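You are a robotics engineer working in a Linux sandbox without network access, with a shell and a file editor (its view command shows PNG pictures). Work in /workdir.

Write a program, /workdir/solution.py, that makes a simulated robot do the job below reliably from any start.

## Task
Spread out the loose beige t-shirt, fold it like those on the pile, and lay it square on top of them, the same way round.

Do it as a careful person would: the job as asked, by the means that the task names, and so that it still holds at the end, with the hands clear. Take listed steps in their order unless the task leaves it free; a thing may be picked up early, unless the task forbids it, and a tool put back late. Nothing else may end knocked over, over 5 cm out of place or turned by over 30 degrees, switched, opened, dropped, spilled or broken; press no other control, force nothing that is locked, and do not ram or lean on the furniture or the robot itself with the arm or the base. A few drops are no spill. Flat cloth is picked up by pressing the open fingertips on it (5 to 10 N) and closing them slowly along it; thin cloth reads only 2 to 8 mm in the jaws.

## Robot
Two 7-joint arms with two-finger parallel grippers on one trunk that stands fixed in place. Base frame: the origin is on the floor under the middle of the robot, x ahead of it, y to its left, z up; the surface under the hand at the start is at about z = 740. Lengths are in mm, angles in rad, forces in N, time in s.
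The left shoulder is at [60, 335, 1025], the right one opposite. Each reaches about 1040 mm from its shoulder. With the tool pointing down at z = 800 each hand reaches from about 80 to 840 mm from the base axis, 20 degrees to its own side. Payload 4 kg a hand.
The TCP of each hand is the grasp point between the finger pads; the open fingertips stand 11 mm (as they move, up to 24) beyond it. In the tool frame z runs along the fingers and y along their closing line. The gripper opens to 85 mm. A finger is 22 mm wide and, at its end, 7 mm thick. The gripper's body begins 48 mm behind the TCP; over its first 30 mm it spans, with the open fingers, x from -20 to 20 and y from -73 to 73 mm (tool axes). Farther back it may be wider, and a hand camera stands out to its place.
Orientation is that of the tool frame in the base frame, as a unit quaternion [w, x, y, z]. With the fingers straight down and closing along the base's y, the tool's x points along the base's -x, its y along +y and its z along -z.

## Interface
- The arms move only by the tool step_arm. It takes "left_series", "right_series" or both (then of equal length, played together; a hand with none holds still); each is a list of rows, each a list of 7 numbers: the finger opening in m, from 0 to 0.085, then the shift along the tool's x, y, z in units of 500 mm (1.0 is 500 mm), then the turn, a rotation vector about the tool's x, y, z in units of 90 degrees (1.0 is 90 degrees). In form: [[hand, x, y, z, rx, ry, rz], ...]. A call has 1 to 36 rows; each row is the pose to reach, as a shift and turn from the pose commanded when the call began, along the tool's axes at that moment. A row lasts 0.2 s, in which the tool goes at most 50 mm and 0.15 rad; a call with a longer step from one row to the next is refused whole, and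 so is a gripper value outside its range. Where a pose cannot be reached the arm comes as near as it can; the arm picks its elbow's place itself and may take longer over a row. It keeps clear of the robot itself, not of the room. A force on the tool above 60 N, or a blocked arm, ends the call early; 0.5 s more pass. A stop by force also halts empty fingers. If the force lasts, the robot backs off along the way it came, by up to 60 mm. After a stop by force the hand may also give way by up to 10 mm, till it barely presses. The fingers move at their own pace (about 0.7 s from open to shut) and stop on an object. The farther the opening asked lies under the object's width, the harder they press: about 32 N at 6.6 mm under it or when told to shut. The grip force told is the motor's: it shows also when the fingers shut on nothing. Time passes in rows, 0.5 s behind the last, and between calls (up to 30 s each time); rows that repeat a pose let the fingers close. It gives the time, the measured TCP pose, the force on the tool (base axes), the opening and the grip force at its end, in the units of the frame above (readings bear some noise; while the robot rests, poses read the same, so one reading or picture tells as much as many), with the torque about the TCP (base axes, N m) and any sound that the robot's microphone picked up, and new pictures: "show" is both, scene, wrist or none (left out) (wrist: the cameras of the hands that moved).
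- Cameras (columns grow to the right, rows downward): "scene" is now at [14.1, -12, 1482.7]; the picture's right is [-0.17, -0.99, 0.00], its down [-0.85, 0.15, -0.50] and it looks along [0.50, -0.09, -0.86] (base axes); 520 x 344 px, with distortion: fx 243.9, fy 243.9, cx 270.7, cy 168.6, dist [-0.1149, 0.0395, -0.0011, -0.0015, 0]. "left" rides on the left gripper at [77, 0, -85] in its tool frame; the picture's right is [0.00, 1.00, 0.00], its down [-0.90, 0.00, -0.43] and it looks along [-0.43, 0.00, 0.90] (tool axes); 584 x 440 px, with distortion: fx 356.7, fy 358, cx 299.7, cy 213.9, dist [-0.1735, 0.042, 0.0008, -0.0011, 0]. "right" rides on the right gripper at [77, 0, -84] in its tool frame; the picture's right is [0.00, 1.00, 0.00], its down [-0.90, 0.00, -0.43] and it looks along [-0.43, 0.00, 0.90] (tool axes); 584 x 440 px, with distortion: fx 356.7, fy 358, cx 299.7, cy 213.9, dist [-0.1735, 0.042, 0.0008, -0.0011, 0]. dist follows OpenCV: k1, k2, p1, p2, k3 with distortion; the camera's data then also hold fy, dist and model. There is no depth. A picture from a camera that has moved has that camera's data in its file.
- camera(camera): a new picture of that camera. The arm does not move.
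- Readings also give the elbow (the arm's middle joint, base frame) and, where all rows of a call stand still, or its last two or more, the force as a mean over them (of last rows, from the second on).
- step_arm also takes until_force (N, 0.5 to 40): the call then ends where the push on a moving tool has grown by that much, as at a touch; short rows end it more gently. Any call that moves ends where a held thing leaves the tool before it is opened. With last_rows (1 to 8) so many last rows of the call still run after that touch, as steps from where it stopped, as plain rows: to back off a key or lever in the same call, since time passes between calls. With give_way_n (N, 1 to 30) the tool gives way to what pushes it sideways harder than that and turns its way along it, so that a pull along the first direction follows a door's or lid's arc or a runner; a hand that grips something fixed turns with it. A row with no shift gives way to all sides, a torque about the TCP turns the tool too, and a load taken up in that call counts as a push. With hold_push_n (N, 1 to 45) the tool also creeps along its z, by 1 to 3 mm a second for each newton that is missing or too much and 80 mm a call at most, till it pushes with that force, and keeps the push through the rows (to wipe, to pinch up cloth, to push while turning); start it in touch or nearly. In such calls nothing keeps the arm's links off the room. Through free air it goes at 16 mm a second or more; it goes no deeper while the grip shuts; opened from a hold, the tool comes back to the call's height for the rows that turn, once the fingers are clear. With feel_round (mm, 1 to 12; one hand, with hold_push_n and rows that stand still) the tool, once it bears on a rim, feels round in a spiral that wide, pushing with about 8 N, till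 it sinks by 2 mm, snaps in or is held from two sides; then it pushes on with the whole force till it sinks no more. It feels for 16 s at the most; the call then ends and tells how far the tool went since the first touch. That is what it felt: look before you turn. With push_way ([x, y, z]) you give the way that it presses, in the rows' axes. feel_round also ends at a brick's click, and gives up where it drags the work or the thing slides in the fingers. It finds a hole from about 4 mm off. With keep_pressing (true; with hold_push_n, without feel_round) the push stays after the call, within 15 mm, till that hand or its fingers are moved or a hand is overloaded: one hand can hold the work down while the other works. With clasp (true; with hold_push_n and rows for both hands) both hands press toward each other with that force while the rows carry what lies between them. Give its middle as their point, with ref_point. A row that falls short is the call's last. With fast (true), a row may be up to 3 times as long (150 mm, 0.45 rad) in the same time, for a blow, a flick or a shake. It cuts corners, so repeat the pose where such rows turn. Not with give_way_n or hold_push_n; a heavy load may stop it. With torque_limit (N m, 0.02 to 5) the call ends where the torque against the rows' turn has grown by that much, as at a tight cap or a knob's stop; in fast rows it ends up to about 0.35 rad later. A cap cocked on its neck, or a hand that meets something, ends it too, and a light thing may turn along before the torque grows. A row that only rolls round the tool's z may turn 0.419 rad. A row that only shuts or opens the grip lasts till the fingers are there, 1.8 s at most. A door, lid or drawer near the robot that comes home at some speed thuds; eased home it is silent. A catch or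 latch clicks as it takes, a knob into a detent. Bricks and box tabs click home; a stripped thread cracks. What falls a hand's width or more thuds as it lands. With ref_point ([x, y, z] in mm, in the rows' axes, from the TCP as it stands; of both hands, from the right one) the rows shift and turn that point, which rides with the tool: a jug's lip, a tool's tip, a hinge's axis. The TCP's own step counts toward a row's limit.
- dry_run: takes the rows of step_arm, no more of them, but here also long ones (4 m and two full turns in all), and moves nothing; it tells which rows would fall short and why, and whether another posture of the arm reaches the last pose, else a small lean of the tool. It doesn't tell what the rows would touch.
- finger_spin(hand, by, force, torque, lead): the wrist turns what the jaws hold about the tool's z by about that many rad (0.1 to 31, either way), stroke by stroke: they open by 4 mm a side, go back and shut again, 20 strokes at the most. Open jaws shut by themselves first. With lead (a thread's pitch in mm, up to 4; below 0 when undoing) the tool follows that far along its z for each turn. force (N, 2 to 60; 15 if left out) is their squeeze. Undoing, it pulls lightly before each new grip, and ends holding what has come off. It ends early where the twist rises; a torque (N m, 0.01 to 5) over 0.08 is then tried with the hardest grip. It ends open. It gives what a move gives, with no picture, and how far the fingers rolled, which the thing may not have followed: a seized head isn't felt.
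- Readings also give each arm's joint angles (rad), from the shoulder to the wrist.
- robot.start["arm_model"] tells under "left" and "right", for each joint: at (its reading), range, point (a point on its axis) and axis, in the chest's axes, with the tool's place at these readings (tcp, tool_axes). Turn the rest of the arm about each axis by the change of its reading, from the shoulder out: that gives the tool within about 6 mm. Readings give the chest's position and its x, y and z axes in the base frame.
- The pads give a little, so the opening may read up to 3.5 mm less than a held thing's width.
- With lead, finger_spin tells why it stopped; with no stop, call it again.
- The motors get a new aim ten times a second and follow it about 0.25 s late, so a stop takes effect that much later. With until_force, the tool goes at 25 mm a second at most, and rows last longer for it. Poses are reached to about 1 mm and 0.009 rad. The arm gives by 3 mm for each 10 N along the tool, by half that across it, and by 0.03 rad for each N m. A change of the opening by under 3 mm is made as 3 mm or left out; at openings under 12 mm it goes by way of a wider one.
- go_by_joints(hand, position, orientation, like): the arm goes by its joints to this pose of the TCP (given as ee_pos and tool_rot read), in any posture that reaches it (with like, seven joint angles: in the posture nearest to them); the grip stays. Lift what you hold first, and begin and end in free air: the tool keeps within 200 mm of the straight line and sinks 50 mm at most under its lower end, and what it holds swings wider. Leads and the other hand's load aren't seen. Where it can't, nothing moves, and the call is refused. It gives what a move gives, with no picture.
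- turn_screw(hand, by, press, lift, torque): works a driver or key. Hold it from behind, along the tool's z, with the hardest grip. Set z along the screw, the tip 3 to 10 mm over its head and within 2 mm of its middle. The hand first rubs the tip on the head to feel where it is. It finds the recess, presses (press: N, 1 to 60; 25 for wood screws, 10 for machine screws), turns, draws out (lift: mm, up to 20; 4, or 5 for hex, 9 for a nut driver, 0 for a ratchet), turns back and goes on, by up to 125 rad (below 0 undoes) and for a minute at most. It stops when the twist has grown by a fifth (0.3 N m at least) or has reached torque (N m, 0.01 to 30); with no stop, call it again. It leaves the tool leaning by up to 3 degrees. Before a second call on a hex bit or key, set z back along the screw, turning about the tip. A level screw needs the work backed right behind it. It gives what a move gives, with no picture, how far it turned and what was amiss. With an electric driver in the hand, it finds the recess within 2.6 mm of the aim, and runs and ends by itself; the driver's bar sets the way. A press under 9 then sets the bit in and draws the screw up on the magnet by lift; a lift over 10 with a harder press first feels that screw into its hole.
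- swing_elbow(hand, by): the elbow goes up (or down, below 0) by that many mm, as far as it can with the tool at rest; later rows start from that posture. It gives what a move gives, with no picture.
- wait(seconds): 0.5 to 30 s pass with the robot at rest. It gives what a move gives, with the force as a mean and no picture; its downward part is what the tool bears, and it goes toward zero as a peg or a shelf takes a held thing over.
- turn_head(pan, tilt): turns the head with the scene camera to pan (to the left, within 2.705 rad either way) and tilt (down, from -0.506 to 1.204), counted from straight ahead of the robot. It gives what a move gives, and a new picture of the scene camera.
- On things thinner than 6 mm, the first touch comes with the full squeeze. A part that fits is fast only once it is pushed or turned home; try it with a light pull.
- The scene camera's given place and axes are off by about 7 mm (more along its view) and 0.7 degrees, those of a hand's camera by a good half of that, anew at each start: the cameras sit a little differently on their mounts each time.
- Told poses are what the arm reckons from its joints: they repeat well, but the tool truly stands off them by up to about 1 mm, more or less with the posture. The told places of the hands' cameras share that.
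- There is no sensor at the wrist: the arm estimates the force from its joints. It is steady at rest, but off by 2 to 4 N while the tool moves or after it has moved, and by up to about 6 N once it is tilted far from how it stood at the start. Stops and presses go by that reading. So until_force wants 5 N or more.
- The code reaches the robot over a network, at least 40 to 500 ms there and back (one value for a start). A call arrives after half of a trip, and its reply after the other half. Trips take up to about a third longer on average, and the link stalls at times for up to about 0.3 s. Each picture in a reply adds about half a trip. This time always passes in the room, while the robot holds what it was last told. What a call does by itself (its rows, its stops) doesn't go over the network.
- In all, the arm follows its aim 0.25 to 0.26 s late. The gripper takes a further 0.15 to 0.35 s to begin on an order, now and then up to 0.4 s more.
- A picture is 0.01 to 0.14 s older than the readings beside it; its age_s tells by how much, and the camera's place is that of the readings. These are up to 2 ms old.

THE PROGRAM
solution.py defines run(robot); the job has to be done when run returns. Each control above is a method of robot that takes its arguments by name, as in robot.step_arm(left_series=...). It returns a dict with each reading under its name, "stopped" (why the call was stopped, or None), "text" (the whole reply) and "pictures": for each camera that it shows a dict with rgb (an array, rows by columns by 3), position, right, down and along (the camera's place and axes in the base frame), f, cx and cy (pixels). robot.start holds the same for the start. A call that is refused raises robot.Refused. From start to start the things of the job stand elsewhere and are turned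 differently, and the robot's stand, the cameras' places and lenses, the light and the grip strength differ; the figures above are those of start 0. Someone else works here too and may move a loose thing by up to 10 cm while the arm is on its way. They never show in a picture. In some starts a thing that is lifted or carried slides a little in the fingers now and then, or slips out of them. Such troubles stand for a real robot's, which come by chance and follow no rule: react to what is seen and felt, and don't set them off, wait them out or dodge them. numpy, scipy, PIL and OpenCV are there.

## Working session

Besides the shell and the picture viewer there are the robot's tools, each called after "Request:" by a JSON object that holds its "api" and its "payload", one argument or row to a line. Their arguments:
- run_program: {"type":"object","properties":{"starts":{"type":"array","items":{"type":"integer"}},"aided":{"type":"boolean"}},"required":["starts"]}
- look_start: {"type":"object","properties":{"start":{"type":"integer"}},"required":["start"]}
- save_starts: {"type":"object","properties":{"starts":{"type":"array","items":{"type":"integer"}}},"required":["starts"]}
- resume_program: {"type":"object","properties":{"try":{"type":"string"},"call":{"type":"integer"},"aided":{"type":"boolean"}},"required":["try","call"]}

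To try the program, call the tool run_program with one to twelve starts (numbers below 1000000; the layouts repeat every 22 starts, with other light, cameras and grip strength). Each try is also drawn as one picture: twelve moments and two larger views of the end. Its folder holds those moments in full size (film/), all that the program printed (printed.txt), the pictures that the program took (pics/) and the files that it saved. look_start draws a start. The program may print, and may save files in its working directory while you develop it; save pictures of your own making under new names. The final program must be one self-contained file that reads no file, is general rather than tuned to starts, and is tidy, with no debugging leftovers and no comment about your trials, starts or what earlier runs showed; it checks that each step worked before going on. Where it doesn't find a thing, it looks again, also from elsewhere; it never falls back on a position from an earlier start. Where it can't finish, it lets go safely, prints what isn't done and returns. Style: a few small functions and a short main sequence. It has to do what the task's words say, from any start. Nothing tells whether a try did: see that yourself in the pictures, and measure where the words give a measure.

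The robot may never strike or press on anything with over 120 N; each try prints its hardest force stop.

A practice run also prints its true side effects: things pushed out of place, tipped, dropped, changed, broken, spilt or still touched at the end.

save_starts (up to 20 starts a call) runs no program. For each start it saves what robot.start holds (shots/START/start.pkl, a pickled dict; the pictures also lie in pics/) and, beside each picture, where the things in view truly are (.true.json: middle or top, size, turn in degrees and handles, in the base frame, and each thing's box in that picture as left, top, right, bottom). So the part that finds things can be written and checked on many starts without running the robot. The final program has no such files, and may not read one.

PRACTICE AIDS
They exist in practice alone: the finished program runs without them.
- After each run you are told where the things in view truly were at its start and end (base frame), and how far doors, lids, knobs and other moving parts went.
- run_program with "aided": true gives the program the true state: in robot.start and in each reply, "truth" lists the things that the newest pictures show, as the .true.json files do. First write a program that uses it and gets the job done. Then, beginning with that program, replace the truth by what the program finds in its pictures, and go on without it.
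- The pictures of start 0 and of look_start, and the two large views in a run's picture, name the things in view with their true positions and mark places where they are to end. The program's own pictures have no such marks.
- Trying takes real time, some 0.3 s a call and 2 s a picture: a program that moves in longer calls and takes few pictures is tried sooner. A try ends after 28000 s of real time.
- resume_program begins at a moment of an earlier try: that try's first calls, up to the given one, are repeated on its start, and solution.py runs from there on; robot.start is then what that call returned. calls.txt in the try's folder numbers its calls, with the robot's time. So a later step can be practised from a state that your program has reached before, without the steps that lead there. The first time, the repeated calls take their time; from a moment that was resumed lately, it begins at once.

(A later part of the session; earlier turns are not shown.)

View /workdir/pics/s.png

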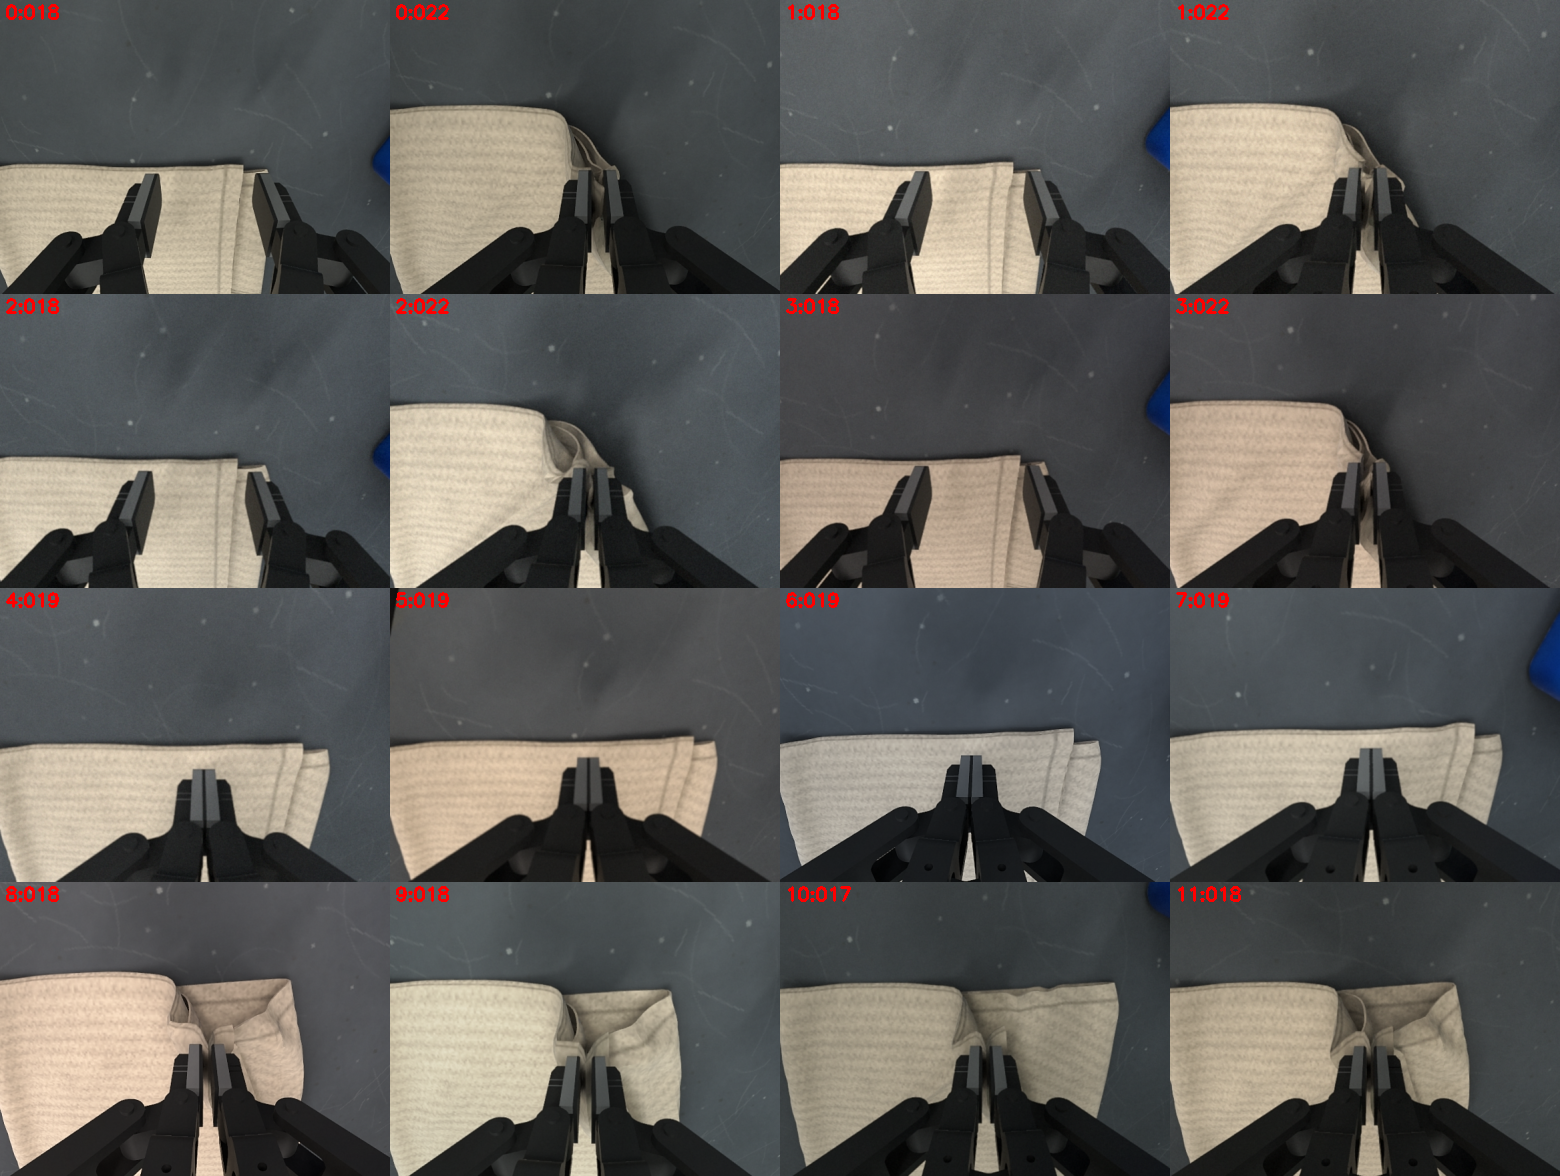

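```bash
cd /workdir && ls && cat base.py && cat e6.py
```

```text
base.py
e1.py
e2.py
e3.py
e4.py
e5.py
e6.py
e7.py
e8.py
lay.py
lib.py
mont.py
multi.py
pics
runs
sheet.py
shots
solution.py
start0
top.py
tops.py
v1.py
import numpy as np, pickle, time, cv2
from scipy.spatial.transform import Rotation as Rot, Slerp
LOG=open('log.txt','w')
HANDS=('left','right')
DOWN = Rot.from_quat([0,1,0,0])
def rq(q): return Rot.from_quat([q[1],q[2],q[3],q[0]])
def wq(r): q=r.as_quat(); return [float(q[3]),*map(float,q[:3])]
def ori(yaw=180,lean=0,toward=0):
    """yaw 180: camera on far side. lean: fingers point toward azimuth `toward`."""
    a=np.radians(toward); ax=np.array([np.sin(a),-np.cos(a),0])
    return Rot.from_rotvec(ax*np.radians(lean))*Rot.from_euler('z',yaw,degrees=True)*DOWN
class Arms:
    def __init__(s,robot):
        s.r=robot; s.o=robot.start; s.gap={h:(0.085 if s.o[h+'_finger_gap']>80 else 0.0 if s.o[h+'_finger_gap']<14 else s.o[h+'_finger_gap']/1000) for h in HANDS}; s.n=0; s.log=[]
    def pos(s,h): return np.array(s.o[h+'_ee_pos'],float)
    def rot(s,h): return rq(s.o[h+'_tool_rot'])
    def note(s,o,t0,tag=''):
        s.o=o; s.n+=1
        keep=[l for l in o['text'].split('\n') if not any(k in l for k in('mean force','stopped in','_pos','_rot','_force:','_moment','_gap','angles','elbow:','chest','head pan','allow','t: '))]
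        print(f"[{s.n}] {tag} t={o['t']} real={time.time()-t0:.0f}",*[f"{h[0]}:{np.round(s.pos(h)).astype(int).tolist()} F{o[h+'_force']} g{o[h+'_finger_gap']}" for h in HANDS],o['stopped'] or '',*keep,flush=True,file=LOG)
        s.log.append({k:o.get(k) for k in('t','pictures','truth')}|{'tag':tag})
        return o
    def rows(s,h,poses,gaps):
        p0,q0=s.pos(h),s.rot(h)
        return [[float(g),*map(float,q0.inv().apply(np.array(p)-p0)/500),*map(float,(q0.inv()*q).as_rotvec()/(np.pi/2))] for (p,q),g in zip(poses,gaps)]
    def path(s,W,step=45,turn=0.13,gap=None,tag='',show='none',hold=0,**kw):
        """W: hand -> list of (pos, rot) waypoints, equal in number."""
        cur={h:(s.pos(h),s.rot(h)) for h in W}; out={h:[] for h in W}
        for k in range(len(next(iter(W.values())))):
            nx={h:(np.array(W[h][k][0],float),W[h][k][1] if W[h][k][1] is not None else cur[h][1]) for h in W}
            n=int(np.ceil(max(1,*[max(np.linalg.norm(nx[h][0]-cur[h][0])/step,(cur[h][1].inv()*nx[h][1]).magnitude()/turn) for h in W])))
            for h in W:
                rv=(cur[h][1].inv()*nx[h][1]).as_rotvec()
                out[h]+=[(cur[h][0]+(nx[h][0]-cur[h][0])*i/n,cur[h][1]*Rot.from_rotvec(rv*i/n)) for i in range(1,n+1)]
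            cur=nx
        for h in W: out[h]+=[out[h][-1]]*hold
        n=len(next(iter(out.values())))
        if gap is not None:
            for h in W: s.gap[h]=gap
        i=0
        while i<n:
            j=min(n,i+36)
            for h in W:
                m=[k for k in range(i+1,j) if (s.rot(h).inv()*out[h][k][1]).magnitude()>2.8]
                if m: j=m[0]
            t0=time.time()
            o=s.r.step_arm(show=show if j==n else 'none',**{h+'_series':s.rows(h,out[h][i:j],[s.gap[h]]*(j-i)) for h in W},**kw)
            s.note(o,t0,tag); i=j
            if o['stopped']: break
        return o
    def go(s,T,**kw): return s.path({h:[T[h] if isinstance(T[h],tuple) else (T[h],None)] for h in T},**kw)
    def by(s,D,**kw): return s.go({h:(s.pos(h)+D[h],None) for h in D},**kw)
    def grip(s,hands,gaps,tag='grip',show='none',**kw):
        t0=time.time()
        o=s.r.step_arm(show=show,**{h+'_series':[[float(g),0,0,0,0,0,0] for g in gaps] for h in hands},**kw)
        for h in hands: s.gap[h]=gaps[-1]
        return s.note(o,t0,tag)
    def joints(s,h,p,q,like):
        t0=time.time(); o=s.r.go_by_joints(hand=h,position=list(map(float,p)),orientation=wq(q),like=like); s.note(o,t0,'joints'); print(o[h+'_joint angles'],file=LOG)
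    def head(s,pan,tilt,tag='head'):
        t0=time.time(); return s.note(s.r.turn_head(pan=pan,tilt=tilt),t0,tag)
    def cam(s,c='scene',tag='cam'):
        t0=time.time(); o=s.r.camera(camera=c); s.log.append({k:o.get(k) for k in('t','pictures','truth')}|{'tag':tag}); s.n+=1
        for t in o.get('truth') or []:
            if 'own_corners' in t: print('   truth',t['own_corners'],t['neck'],t['lies_open'],t['top_z'],t['corners'],file=LOG)
        return o
    def dump(s): pickle.dump(s.log,open('log.pkl','wb'))
    def hover(s,T,gap,z=743,**kw):
        s.go({h:(tcp_for(p,q,gap,z)+[0,0,40],q) for h,(p,q) in T.items()},gap=gap,tag='over',**kw)
    def pinch(s,T,gap=0.05,push=7,show='none',z=743):
        s.go({h:(tcp_for(p,q,gap,z)+[0,0,4],q) for h,(p,q) in T.items()},step=13,gap=gap,tag='down')
        ways={h:s.rot(h).inv().apply([0,0,-1]) for h in T}; H=list(T)
        same=len(H)==2 and np.linalg.norm(ways[H[0]]-ways[H[1]])<0.1 and not isinstance(push,dict)
        for G in ([H] if same else [[h] for h in H]):
            f=push[G[0]] if isinstance(push,dict) else push
            bias=np.mean([s.o[h+'_force'][2] for h in G])
            s.grip(G,[gap]*6+[0],hold_push_n=float(max(1,f+bias)),push_way=[float(v) for v in ways[G[0]]],tag='pinch',show=show)
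def thing(o,name='beige t-shirt'): return [t for t in o['truth'] if t['name']==name][0]
def unit(v): return np.array(v,float)/np.linalg.norm(v)

CENTRES=[[467, -50], [452, 79], [466, 31], [502, 20], [511, 1], [422, 51], [465, 42], [485, 54], [439, 9], [461, 156], [464, 48], [466, -101], [475, 16], [508, -30], [476, -42], [480, 132], [432, 19], [500, 26], [490, -95], [446, 62], [491, -41], [448, 27]]
def layout(robot): return int(np.argmin(np.linalg.norm(np.array(CENTRES)-thing(robot.start)['centre'][:2],axis=1)))
def az(v): return np.degrees(np.arctan2(v[1],v[0]))
def dirv(a): return np.array([np.cos(np.radians(a)),np.sin(np.radians(a))])
def tcp_for(p,q,gap,z=743):
    tip=24-13*(gap/0.085)**2; R=q.as_matrix(); x=R[:,0]*np.sign(-R[2,0]) if abs(R[2,0])>0.05 else np.zeros(3)
    c=R[:,2]*tip+x*11
    return np.array([p[0]-c[0]*0.5,p[1]-c[1]*0.5,z-c[2]])

PILES=[[469, -594], [419, -444], [419, -494], [469, -494], [419, -494], [419, -494], [419, -494], [419, -494], [419, -494], [419, -394], [419, -494], [469, -594], [419, -494], [419, -544], [419, -544], [419, -394], [419, -494], [419, -494], [469, -594], [419, -494], [419, -544], [419, -494]]
P0=np.array([[486,284],[712,-157],[431,-213],[531,272],[656,-93]],float)-[656,-93]
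def rot2(a): a=np.radians(a); return np.array([[np.cos(a),-np.sin(a)],[np.sin(a),np.cos(a)]])
def frame(t,idx=(0,1,2,3,4)):
    P=np.array([c[:2] for c in t['own_corners']]+[t['neck'][:2]])[list(idx)]; Q=P0[list(idx)]
    A=Q-Q.mean(0);B=P-P.mean(0)
    a=np.degrees(np.arctan2((A[:,0]*B[:,1]-A[:,1]*B[:,0]).sum(),(A*B).sum()))
    return P.mean(0)-rot2(a)@Q.mean(0),a
def way(a,h): return [float(v) for v in a.rot(h).inv().apply([0,0,-1])]
def light(a,h,p,q,gap,push,pre=2,z=746,steps=3):
    a.go({h:(tcp_for(p,q,gap,z)+[0,0,4],q)},step=13,gap=gap,tag='down',hold=2)
    a.grip([h],[gap]*pre+list(np.linspace(gap,0,steps+1)[1:]),hold_push_n=float(max(1,push+a.o[h+'_force'][2])),push_way=way(a,h),tag='light')
def ready(a):
    a.joints('left',[450,330,1000],ori(180),[0,0.6,0,1.4,0,1.1,0])
    a.joints('right',[450,-330,1000],ori(180),[0,0.6,0,1.4,0,1.1,0])
def park(a,hands=HANDS,**kw):
    a.path({h:[(a.pos(h)+[0,0,70],None),(np.array([560,480*(1 if h=='left' else -1),1120]),ori(180))] for h in hands},tag='away',**kw)
def down(a,T,gap,z=745):
    a.go({h:(tcp_for(p,q,gap,z)+[0,0,4],q) for h,(p,q) in T.items()},step=13,gap=gap,tag='down',hold=2)
def pushkw(a,H,f): return dict(hold_push_n=float(max(1,f+np.mean([a.o[h+'_force'][2] for h in H]))),push_way=way(a,H[0]))
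def drag(a,pts,o,th,goal):
    F=lambda p,o,th:o+rot2(th)@np.array(p,float); q=ori(180,35,0)
    T={h:(F(pts[h],o,th),q) for h in HANDS}
    a.hover(T,0.04); down(a,T,.04); kw=pushkw(a,HANDS,6)
    a.grip(HANDS,[.04]*4,tag='press',**kw)
    a.by({h:[*(F(pts[h],goal,0)-T[h][0]),0] for h in HANDS},step=20,tag='drag',**kw)
def at(p,q,gap,z):
    P=tcp_for(p,q,gap); P[2]=z; return P
def press(a,T,gap,f,z=772,rows=7):
    a.go({h:(at(p,q,gap,z),q) for h,(p,q) in T.items()},step=13,gap=gap,tag='down',hold=2); kw=pushkw(a,list(T),f)
    a.grip(list(T),[gap]*rows,tag='press',**kw); return kw
def side_lean(h,y,yaw):
    s=1 if h=='left' else -1
    return ori(yaw,np.degrees(np.arcsin(np.clip((s*y-115)/310,0,.8))),90*s)
def run(robot):
    a=Arms(robot)
    try:
        t=thing(robot.start); k=layout(robot); pile=PILES[k]; xe=pile[0]-229; yc=pile[1]+490
        gap,push,pre=[(.024,3,2),(.030,3,2),(.036,3,2),(.024,5,5),(.030,5,5),(.036,5,5)][k%6]; perp=k//6
        print('VARIANT',gap,push,pre,perp,file=LOG)
        ready(a); a.head(0,1.0)
        o,th=frame(t); F=lambda p,o,th:o+rot2(th)@np.array(p,float)
        pts={'left':(-54,200),'right':(-45,-140)}; q=ori(180,35,0); goal=np.array([xe+643,yc])
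        T={h:(F(pts[h],o,th),q) for h in HANDS}
        a.hover(T,0.04); a.go({h:tcp_for(p,q,.04,745)+[0,0,4] for h,(p,q) in T.items()},step=13,tag='down',hold=2)
        kw=dict(hold_push_n=float(6+np.mean([a.o[h+'_force'][2] for h in HANDS])),push_way=way(a,'left'))
        a.grip(HANDS,[.04]*4,tag='press',**kw)
        a.by({h:[*(F(pts[h],goal,0)-T[h][0]),0] for h in HANDS},step=20,tag='drag',**kw)
        park(a); t=thing(a.cam()); o,th=frame(t); print('frame',o-goal,th,file=LOG)
        # sleeve
        q=ori(90+th-15); p=F((-219,-144),o,th)
        a.hover({'right':(p,q)},gap,z=752); light(a,'right',p,q,gap,push,pre,z=752)
        a.go({'right':([*F((-205,-200),o,th),850],None)},step=30,tag='up',show='scene')
        a.path({'right':[([*F((-170,-280),o,th),850],ori(90+th+5,20,90)),([*F((-132,-352),o,th),772],ori(90+th+25,40,90))]},step=30,tag='flip')
        a.grip(['right'],[.03]); park(a,['right']); t=thing(a.cam())
        # hem
        L,R=np.array(t['own_corners'])[:2,:2]; e=unit(L-R); n=np.array([e[1],-e[0]]); yaw=az(n); ins=gap*500+10
        TL=(L-e*16-n*ins,ori(90+yaw)) if perp else (L-e*ins-n*16,ori(180+yaw,20,yaw))
        TR=(R+e*30-n*18,ori(180+yaw,42,yaw))
        a.hover({'left':TL,'right':TR},gap); a.pinch({'right':TR}); light(a,'left',*TL,gap,push,pre)
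        S={h:a.pos(h) for h in HANDS}; E={'left':np.array([*F((-655,226),o,th),780]),'right':np.array([*F((-655,-212),o,th),780])}
        H={'left':170,'right':230}
        def wp(s,z,lean,turn):
            return {h:(S[h]+(E[h]-S[h])*s+[0,0,H[h]*z],ori((90 if perp and h=='left' else 180)+yaw+(th-yaw)*turn,lean[h=='right'],yaw+(th-yaw)*turn)) for h in HANDS}
        a.go(wp(.15,.4,(10,30),.15),step=35,tag='peel',show='both')
        B=[wp(.4,1,(0,10),.4),wp(.7,.9,(-15,-15),.7),wp(1,0,(-30,-30),1)]
        a.path({h:[b[h] for b in B] for h in HANDS},step=40,tag='unfold')
        a.grip(HANDS,[.04])
        a.path({h:[(a.pos(h)+[0,0,80],None),(np.array([450,400*(1 if h=='left' else -1),1050]),ori(180))] for h in HANDS},tag='away')
        park(a); a.cam()
    finally: a.dump()
```

```bash
cd /workdir && cat lib.py && cat top.py && cat tops.py && cat multi.py && cat sheet.py && cat e8.py
```

```text
import numpy as np, cv2, pickle, time
from scipy.spatial.transform import Rotation as Rot

def project(pic, P):
    d = np.asarray(P, float) - pic['position']
    z = d @ pic['along']
    zz = np.maximum(z, 1e-3)
    x, y = d @ pic['right'] / zz, d @ pic['down'] / zz
    k1, k2, p1, p2, k3 = pic.get('dist', [0]*5)
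    r2 = x*x + y*y
    g = 1 + k1*r2 + k2*r2**2 + k3*r2**3
    u = pic['cx'] + pic['f']*(x*g + 2*p1*x*y + p2*(r2+2*x*x))
    v = pic['cy'] + pic.get('fy', pic['f'])*(y*g + p1*(r2+2*y*y) + 2*p2*x*y)
    bad = (z < 1) | (r2 > 3.0)
    return np.where(bad, -1e4, u), np.where(bad, -1e4, v)

def ortho(pic, z=742, box=(100, 1000, -850, 850), res=1.0):
    xs = np.arange(box[1], box[0], -res); ys = np.arange(box[3], box[2], -res)
    X, Y = np.meshgrid(xs, ys, indexing='ij')
    u, v = project(pic, np.stack([X, Y, np.full_like(X, z, dtype=float)], -1))
    im = cv2.remap(pic['rgb'], u.astype(np.float32), v.astype(np.float32), cv2.INTER_CUBIC)
    h, w = pic['rgb'].shape[:2]
    return im, (u > 1) & (u < w-2) & (v > 1) & (v < h-2)

def grid(im, box, res, step=100):
    im = np.ascontiguousarray(im)
    for x in range(int(np.ceil(box[0]/step))*step, int(box[1]), step):
        r = int((box[1]-x)/res); cv2.line(im, (0, r), (12, r), (255, 255, 0)); cv2.putText(im, str(x), (14, r+4), 0, .4, (255, 255, 0))
        for y in range(int(np.ceil(box[2]/step))*step, int(box[3]), step):
            c = int((box[3]-y)/res); cv2.drawMarker(im, (c, r), (255, 0, 0), cv2.MARKER_CROSS, 5)
    for y in range(int(np.ceil(box[2]/step))*step, int(box[3]), step):
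        c = int((box[3]-y)/res); cv2.putText(im, str(y), (c-12, 12), 0, .4, (255, 255, 0))
    return im
def save(name, im): cv2.imwrite(name, im[:, :, ::-1])
# top.py RUNDIR idx-list cam box res  -> ortho sheets from log.pkl
import sys,glob
from lib import *
run=sys.argv[1] if not sys.argv[1].isdigit() else sorted(glob.glob(f'runs/{int(sys.argv[1]):03d}_*'))[0]
L=[l for l in pickle.load(open(run+'/log.pkl','rb')) if l['pictures']]
box=tuple(int(v) for v in sys.argv[3].split(',')); res=float(sys.argv[4]); cols=int(sys.argv[5]) if len(sys.argv)>5 else 2; z=float(sys.argv[6]) if len(sys.argv)>6 else 745
ims=[]
for it in sys.argv[2].split(','):
    cam={'s':'scene','l':'left','r':'right'}[it[0]]; P=[l for l in L if cam in l['pictures']]; l=P[int(it[1:])]
    im=grid(ortho(l['pictures'][cam],z,box,res)[0],box,res); cv2.putText(im,f"{it} {l['tag']}",(60,35),0,.6,(255,0,0),2); ims.append(im)
while len(ims)%cols: ims.append(np.zeros_like(ims[0]))
save('pics/s.png',np.vstack([np.hstack(ims[i:i+cols]) for i in range(0,len(ims),cols)]))
# tops.py RUN cam+idx box(rel. to neck guess or abs) res cols : ortho across the starts of a batch
import sys,glob,re
from lib import *
from lay import pts
runs=sorted(glob.glob(f'runs/{int(sys.argv[1]):03d}_*'),key=lambda s:int(re.findall(r'\d+',s)[-1]))
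rel=[int(v) for v in sys.argv[3].split(',')]; res=float(sys.argv[4]); cols=int(sys.argv[5]); ims=[]
only=[int(v) for v in sys.argv[6].split(',')] if len(sys.argv)>6 else None
for r in runs:
    k=int(r.split('start')[-1])
    if only and k not in only: continue
    p=pts(k%22)[1]; p=p if p[0] else [419,-494]
    box=(p[0]-229+rel[0],p[0]-229+rel[1],p[1]+490+rel[2],p[1]+490+rel[3])
    L=[l for l in pickle.load(open(r+'/log.pkl','rb')) if l['pictures']]
    for it in sys.argv[2].split(','):
        cam={'s':'scene','l':'left','r':'right'}[it[0]]; P=[l for l in L if cam in l['pictures']]; l=P[min(int(it[1:]),len(P)-1)]
        im=grid(ortho(l['pictures'][cam],745,box,res)[0],box,res); cv2.putText(im,f"{k} {it} {l['tag']}",(50,35),0,.6,(255,0,0),2); ims.append(im)
while len(ims)%cols: ims.append(np.zeros_like(ims[0]))
save('pics/s.png',np.vstack([np.hstack(ims[i:i+cols]) for i in range(0,len(ims),cols)]))
import sys,glob,cv2,numpy as np,os,re
# multi.py RUN cam idx(list, python index among that cam's pics) cols width [crop x0,y0,x1,y1]
runs=sorted(glob.glob(f'runs/{int(sys.argv[1]):03d}_*'),key=lambda s:int(re.findall(r'\d+',s)[-1]))
cam=sys.argv[2]; idx=[int(i) for i in sys.argv[3].split(',')]; cols=int(sys.argv[4]); W=int(sys.argv[5])
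crop=[int(v) for v in sys.argv[6].split(',')] if len(sys.argv)>6 else None
ims=[]
for r in runs:
    fs=sorted(glob.glob(r+f'/pics/*_{cam}.png'))
    for i in idx:
        try: f=fs[i]
        except IndexError: f=fs[-1]
        im=cv2.imread(f)
        if crop: im=im[crop[1]:crop[3],crop[0]:crop[2]]
        im=cv2.resize(im,(W,int(W*im.shape[0]/im.shape[1])),interpolation=cv2.INTER_AREA if W<im.shape[1] else cv2.INTER_CUBIC)
        cv2.putText(im,r.split('start')[-1]+':'+os.path.basename(f)[:3],(5,18),0,.55,(0,0,255),2); ims.append(im)
while len(ims)%cols: ims.append(np.zeros_like(ims[0]))
cv2.imwrite('pics/s.png',np.vstack([np.hstack(ims[i:i+cols]) for i in range(0,len(ims),cols)]))
import sys,glob,cv2,numpy as np,os
run=sorted(glob.glob(f'runs/{int(sys.argv[1]):03d}_*'))[0] if sys.argv[1].isdigit() else sys.argv[1]
pat=sys.argv[2].split(',') if len(sys.argv)>2 else ['']
cols=int(sys.argv[3]) if len(sys.argv)>3 else 3
fs=[f for f in sorted(glob.glob(run+'/pics/*.png')) if not os.path.basename(f).startswith('000') and any(p in os.path.basename(f) for p in pat)]
ims=[]
for f in fs:
    im=cv2.imread(f); im=cv2.resize(im,(520,int(520*im.shape[0]/im.shape[1]))); c=np.zeros((392,520,3),np.uint8); c[:im.shape[0]]=im[:392]
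    cv2.putText(c,os.path.basename(f)[:-4],(5,20),0,.6,(0,0,255),2); ims.append(c)
if all('scene' in f for f in fs): ims=[i[:344] for i in ims]
while len(ims)%cols: ims.append(np.zeros_like(ims[0]))
cv2.imwrite('pics/s.png',np.vstack([np.hstack(ims[i:i+cols]) for i in range(0,len(ims),cols)]))
def run(robot):
    a=Arms(robot)
    try:
        t=thing(robot.start); k=layout(robot); pile=PILES[k]; xe=pile[0]-229; yc=pile[1]+490
        mode=k//4; force=[3,5.5][k%2]; g=[.032,.040][(k//2)%2]
        print('VARIANT',mode,force,g,file=LOG)
        ready(a); a.head(0,1.0)
        o,th=frame(t); F=lambda p:o+rot2(th)@np.array(p,float); goal=np.array([xe+668,yc])
        L,R=np.array(t['own_corners'])[:2,:2]; e=unit(L-R); n=np.array([e[1],-e[0]]); yaw=az(n)
        TR=(R+e*16-n*12,ori(90+yaw,12,yaw+90)); ql=ori(270+yaw); TL=(L-e*18-n*(g*500+12),ql)
        a.hover({'left':TL,'right':TR},.05); a.pinch({'right':TR})
        S=a.pos('right'); A=np.array([*F((-25,-15)),790])
        a.path({'right':[(S+[0,0,22],None),(A,None),(A-[0,0,17],None)]},step=20,tag='slack',hold=2)
        a.grip(['right'],[0]*6,keep_pressing=True,tag='anchor',**pushkw(a,['right'],12))
        L1=np.array(thing(a.cam('scene'))['own_corners'][0][:2]); print('moved',L1-L,file=LOG); L=L1; TL=(L-e*18-n*(g*500+12),ql)
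        kw=press(a,{'left':TL},g,force)
        if mode<2: a.by({'left':[*(e*45),0]},step=9,tag='slide',hold=1,**kw)
        if mode==0:
            a.by({'left':[0,0,70]},tag='up',gap=.05,show='both')
            L2=np.array(thing(a.o)['own_corners'][0][:2]); print('slid',L2-L,np.array(thing(a.o)['own_corners'][3])-t['own_corners'][3],file=LOG)
            a.pinch({'left':(L2-e*15-n*12,ql)})
        else: a.grip(['left'],[0],tag='light',**kw)
        a.by({'left':[*(-n*50-e*20),60]},tag='lift',show='both'); print('sleeve',np.array(thing(a.o)['own_corners'][3])-t['own_corners'][3],file=LOG)
        pts={'left':(-185,255),'right':(-28,-70)}; Q={'left':ori(270+yaw,35,0),'right':ori(90+yaw,35,0)}
        a.by({'right':[0,0,30]},tag='raise')
        a.go({h:([*F(pts[h]),795],Q[h]) for h in HANDS},tag='to'); a.go({h:([*F(pts[h]),772],Q[h]) for h in HANDS},step=12,hold=2,tag='down')
        for h in HANDS: a.grip([h],[0]*4,tag='press',**pushkw(a,[h],7))
        a.by({h:[*(goal+pts[h]-F(pts[h])),0] for h in HANDS},step=20,tag='push')
        t=thing(a.cam()); o,th=frame(t,(3,4)); print('frame',o-goal,th,file=LOG)
        S={h:a.pos(h) for h in HANDS}; E={'left':np.array([*F((-660,226)),774]),'right':np.array([*F((-660,-226)),774])}
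        M={'left':np.array([*F((-390,255)),975]),'right':np.array([*F((-300,-190)),1085])}
        Y={'left':270,'right':90}
        a.path({h:[(S[h]+[0,0,30],None),(M[h],ori(Y[h]+(yaw+th)/2)),(E[h],side_lean(h,E[h][1],Y[h]+th))] for h in HANDS},step=40,tag='unfold',show='scene')
        a.grip(HANDS,[.05]); a.by({h:[-12,0,60] for h in HANDS},step=25,tag='sweep')
        a.path({h:[(np.array([450,400*(1 if h=='left' else -1),1050]),ori(180))] for h in HANDS},tag='away')
        park(a); t=thing(a.cam()); o,th=frame(t,(3,4)); print('frame',o-goal,th,file=LOG)
        q=ori(165+th); p=F((-226,-156)); gap=.04
        a.hover({'right':(p,q)},gap,z=750); a.grip(['right'],[0],tag='light',**press(a,{'right':(p,q)},gap,4,z=774,rows=3))
        S=a.pos('right'); E=np.array([*F((-148,-352)),770])
        a.path({'right':[((S+E)/2+[0,0,105],ori(th+198,15,30)),(E,ori(th+231,30,30))]},step=30,tag='flip')
        a.grip(['right'],[.04]); a.by({'right':[31,-25,0]},step=15); park(a,['right']); t=thing(a.cam())
    finally: a.dump()
```

View /workdir/start0/pics/000_scene.png

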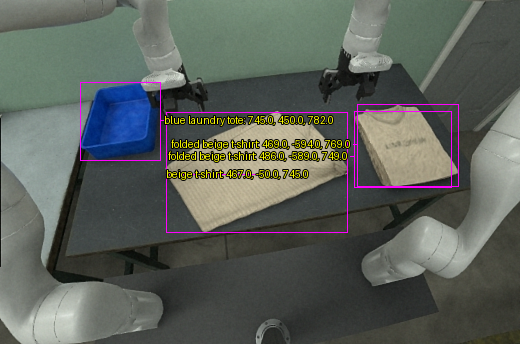

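```bash
cd /workdir && ls runs | tail -30 | tr '\n' ' ' && python top.py $(ls -d runs/010_* | sed -n 2p) s0,s1,s-2,s-1 100,950,-700,550 2 2; cat $(ls -d runs/010_* | sed -n 2p)/log.txt | cut -c1-200 | head -50; cat shots/1/*scene*.true.json 2>/dev/null | head -c 2500; ls shots/1 shots/1/pics
```

```text
010_start4 010_start5 010_start6 010_start7 010_start8 010_start9 011_start0 011_start1 011_start10 011_start11 011_start2 011_start3 011_start4 011_start5 011_start6 011_start7 011_start8 011_start9 012_start0 012_start1 012_start10 012_start11 012_start2 012_start3 012_start4 012_start5 012_start6 012_start7 012_start8 012_start9 VARIANT 0.03 3 2 0
[1] joints t=8.5 real=7 l:[450, 330, 1000] F[0.9, -1.5, -0.8] g85.1 r:[528, -127, 998] F[0.1, -0.6, -0.1] g85.1 
[-0.232, 0.257, -0.29, 1.73, 0.079, 1.162, -0.082]
[2] joints t=16.6 real=6 l:[450, 330, 1000] F[1.0, -1.5, -1.0] g85.1 r:[450, -330, 1000] F[0.8, 0.7, 0.0] g85.1 
[-0.25, 0.262, -0.314, 1.724, 0.091, 1.171, -0.091]
[3] head t=17.9 real=2 l:[450, 330, 1000] F[1.0, -1.5, -0.9] g85.1 r:[450, -330, 1000] F[0.8, 0.6, 0.1] g85.1 
[4] over t=20.4 real=2 l:[578, 241, 806] F[-0.4, 0.4, 0.5] g40.5 r:[602, -97, 807] F[1.6, -1.0, 0.6] g40.0 
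[5] down t=22.2 real=5 l:[578, 242, 773] F[0.3, 0.4, 0.2] g40.5 r:[603, -97, 773] F[2.4, -1.5, -0.1] g40.0 
[6] press t=23.6 real=10 l:[579, 242, 766] F[-1.0, 0.9, 5.2] g40.5 r:[603, -98, 767] F[0.6, -1.8, 5.6] g40.5 
[7] drag t=26.1 real=34 l:[777, 246, 766] F[-4.2, 0.2, 6.4] g40.5 r:[786, -92, 767] F[-0.3, -0.6, 5.5] g40.5 
[8] away t=29.5 real=18 l:[558, 480, 1116] F[-0.3, -0.2, 0.8] g40.5 r:[560, -479, 1118] F[0.7, -0.2, 0.4] g40.0 
   truth [[658.0, 422.0, 747.0], [880.0, -16.0, 742.0], [601.0, -72.0, 752.0], [702.0, 409.0, 741.0]] [822.0, 47.0, 742.0] 0.53 775.0 [[431.0, 302.0, 741.0], [556.0, -201.0, 747.0], [880.0, -16.0, 742
frame [-8.11695645 -0.02785311] -0.2648987544989859
[10] over t=33.2 real=3 l:[559, 479, 1116] F[0.0, -0.9, 0.9] g40.5 r:[604, -99, 812] F[-0.8, -1.0, -0.4] g29.9 
[11] down t=34.8 real=8 l:[559, 479, 1116] F[0.2, -0.7, 1.0] g40.5 r:[605, -97, 778] F[0.1, -0.5, 0.5] g29.9 
[12] light t=42.3 real=104 l:[559, 479, 1116] F[0.2, -0.6, 1.0] g40.5 r:[606, -97, 771] F[2.1, -0.1, 3.2] g2.0 
[13] up t=43.7 real=20 l:[559, 479, 1116] F[0.1, -0.9, 0.7] g40.5 r:[619, -153, 848] F[1.2, 0.0, -0.9] g2.0 
[14] flip t=45.9 real=29 l:[559, 479, 1116] F[0.3, -0.9, 0.6] g40.5 r:[692, -305, 773] F[3.8, 2.0, -0.2] g1.5 
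[15] grip t=47.1 real=13 l:[559, 479, 1116] F[0.2, -1.0, 0.6] g40.5 r:[692, -305, 772] F[2.7, 0.4, 0.0] g29.7 
[16] away t=50.3 real=7 l:[559, 479, 1116] F[-0.1, -0.8, 1.2] g40.5 r:[561, -482, 1120] F[-0.3, 0.2, 0.2] g29.7 
   truth [[649.0, 408.0, 748.0], [893.0, -20.0, 742.0], [673.0, -279.0, 757.0], [694.0, 397.0, 741.0]] [830.0, 39.0, 742.0] 0.57 768.0 [[427.0, 275.0, 753.0], [651.0, -298.0, 746.0], [893.0, -20.0, 74
[18] over t=54.3 real=4 l:[648, 379, 807] F[-0.2, -0.1, 0.2] g30.4 r:[859, -5, 805] F[3.6, -0.2, -0.2] g29.7 
[19] down t=55.6 real=5 l:[648, 379, 808] F[-0.4, -0.3, 0.2] g30.4 r:[860, -4, 769] F[3.8, -0.4, 0.0] g49.5 
[20] pinch t=62.4 real=79 l:[648, 379, 808] F[-0.4, -0.1, 0.1] g30.4 r:[863, -5, 766] F[3.6, -2.7, 6.5] g4.8 
[21] down t=63.9 real=27 l:[648, 380, 775] F[0.3, -1.3, 0.1] g30.4 r:[863, -5, 766] F[3.3, -2.7, 6.8] g4.8 
[22] light t=71.3 real=93 l:[650, 379, 769] F[0.3, -1.6, 3.3] g1.5 r:[863, -5, 766] F[3.4, -2.6, 6.5] g4.8 
[23] peel t=73.0 real=33 l:[577, 363, 838] F[1.4, -1.1, -0.2] g1.5 r:[757, -28, 854] F[3.0, -0.6, 0.5] g4.0 
[24] unfold t=77.7 real=57 l:[171, 277, 778] F[1.7, -1.2, 0.8] g1.5 r:[168, -160, 779] F[0.0, 0.9, -2.2] g4.0 
[25] grip t=79.3 real=16 l:[170, 276, 778] F[1.4, -0.8, 0.8] g40.5 r:[168, -160, 780] F[-0.2, 0.4, -1.9] g40.0 
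[26] away t=82.4 real=36 l:[450, 399, 1051] F[1.1, -0.8, 0.1] g40.7 r:[449, -402, 1048] F[0.4, -1.1, 0.0] g40.0 
[27] away t=84.2 real=23 l:[560, 480, 1120] F[1.4, -0.1, 0.0] g40.7 r:[560, -479, 1120] F[-0.7, -0.3, 0.1] g40.0 
   truth [[178.0, 277.0, 753.0], [167.0, -171.0, 745.0], [570.0, -269.0, 758.0], [632.0, 391.0, 741.0]] [756.0, 30.0, 742.0] 0.93 770.0 [[144.0, 277.0, 754.0], [134.0, -191.0, 747.0], [669.0, -219.0, 
shots/1:
pics
start.pkl

shots/1/pics:
000_left.json
000_left.png
000_left.true.json
000_right.json
000_right.png
000_right.true.json
000_scene.json
000_scene.png
000_scene.true.json
```

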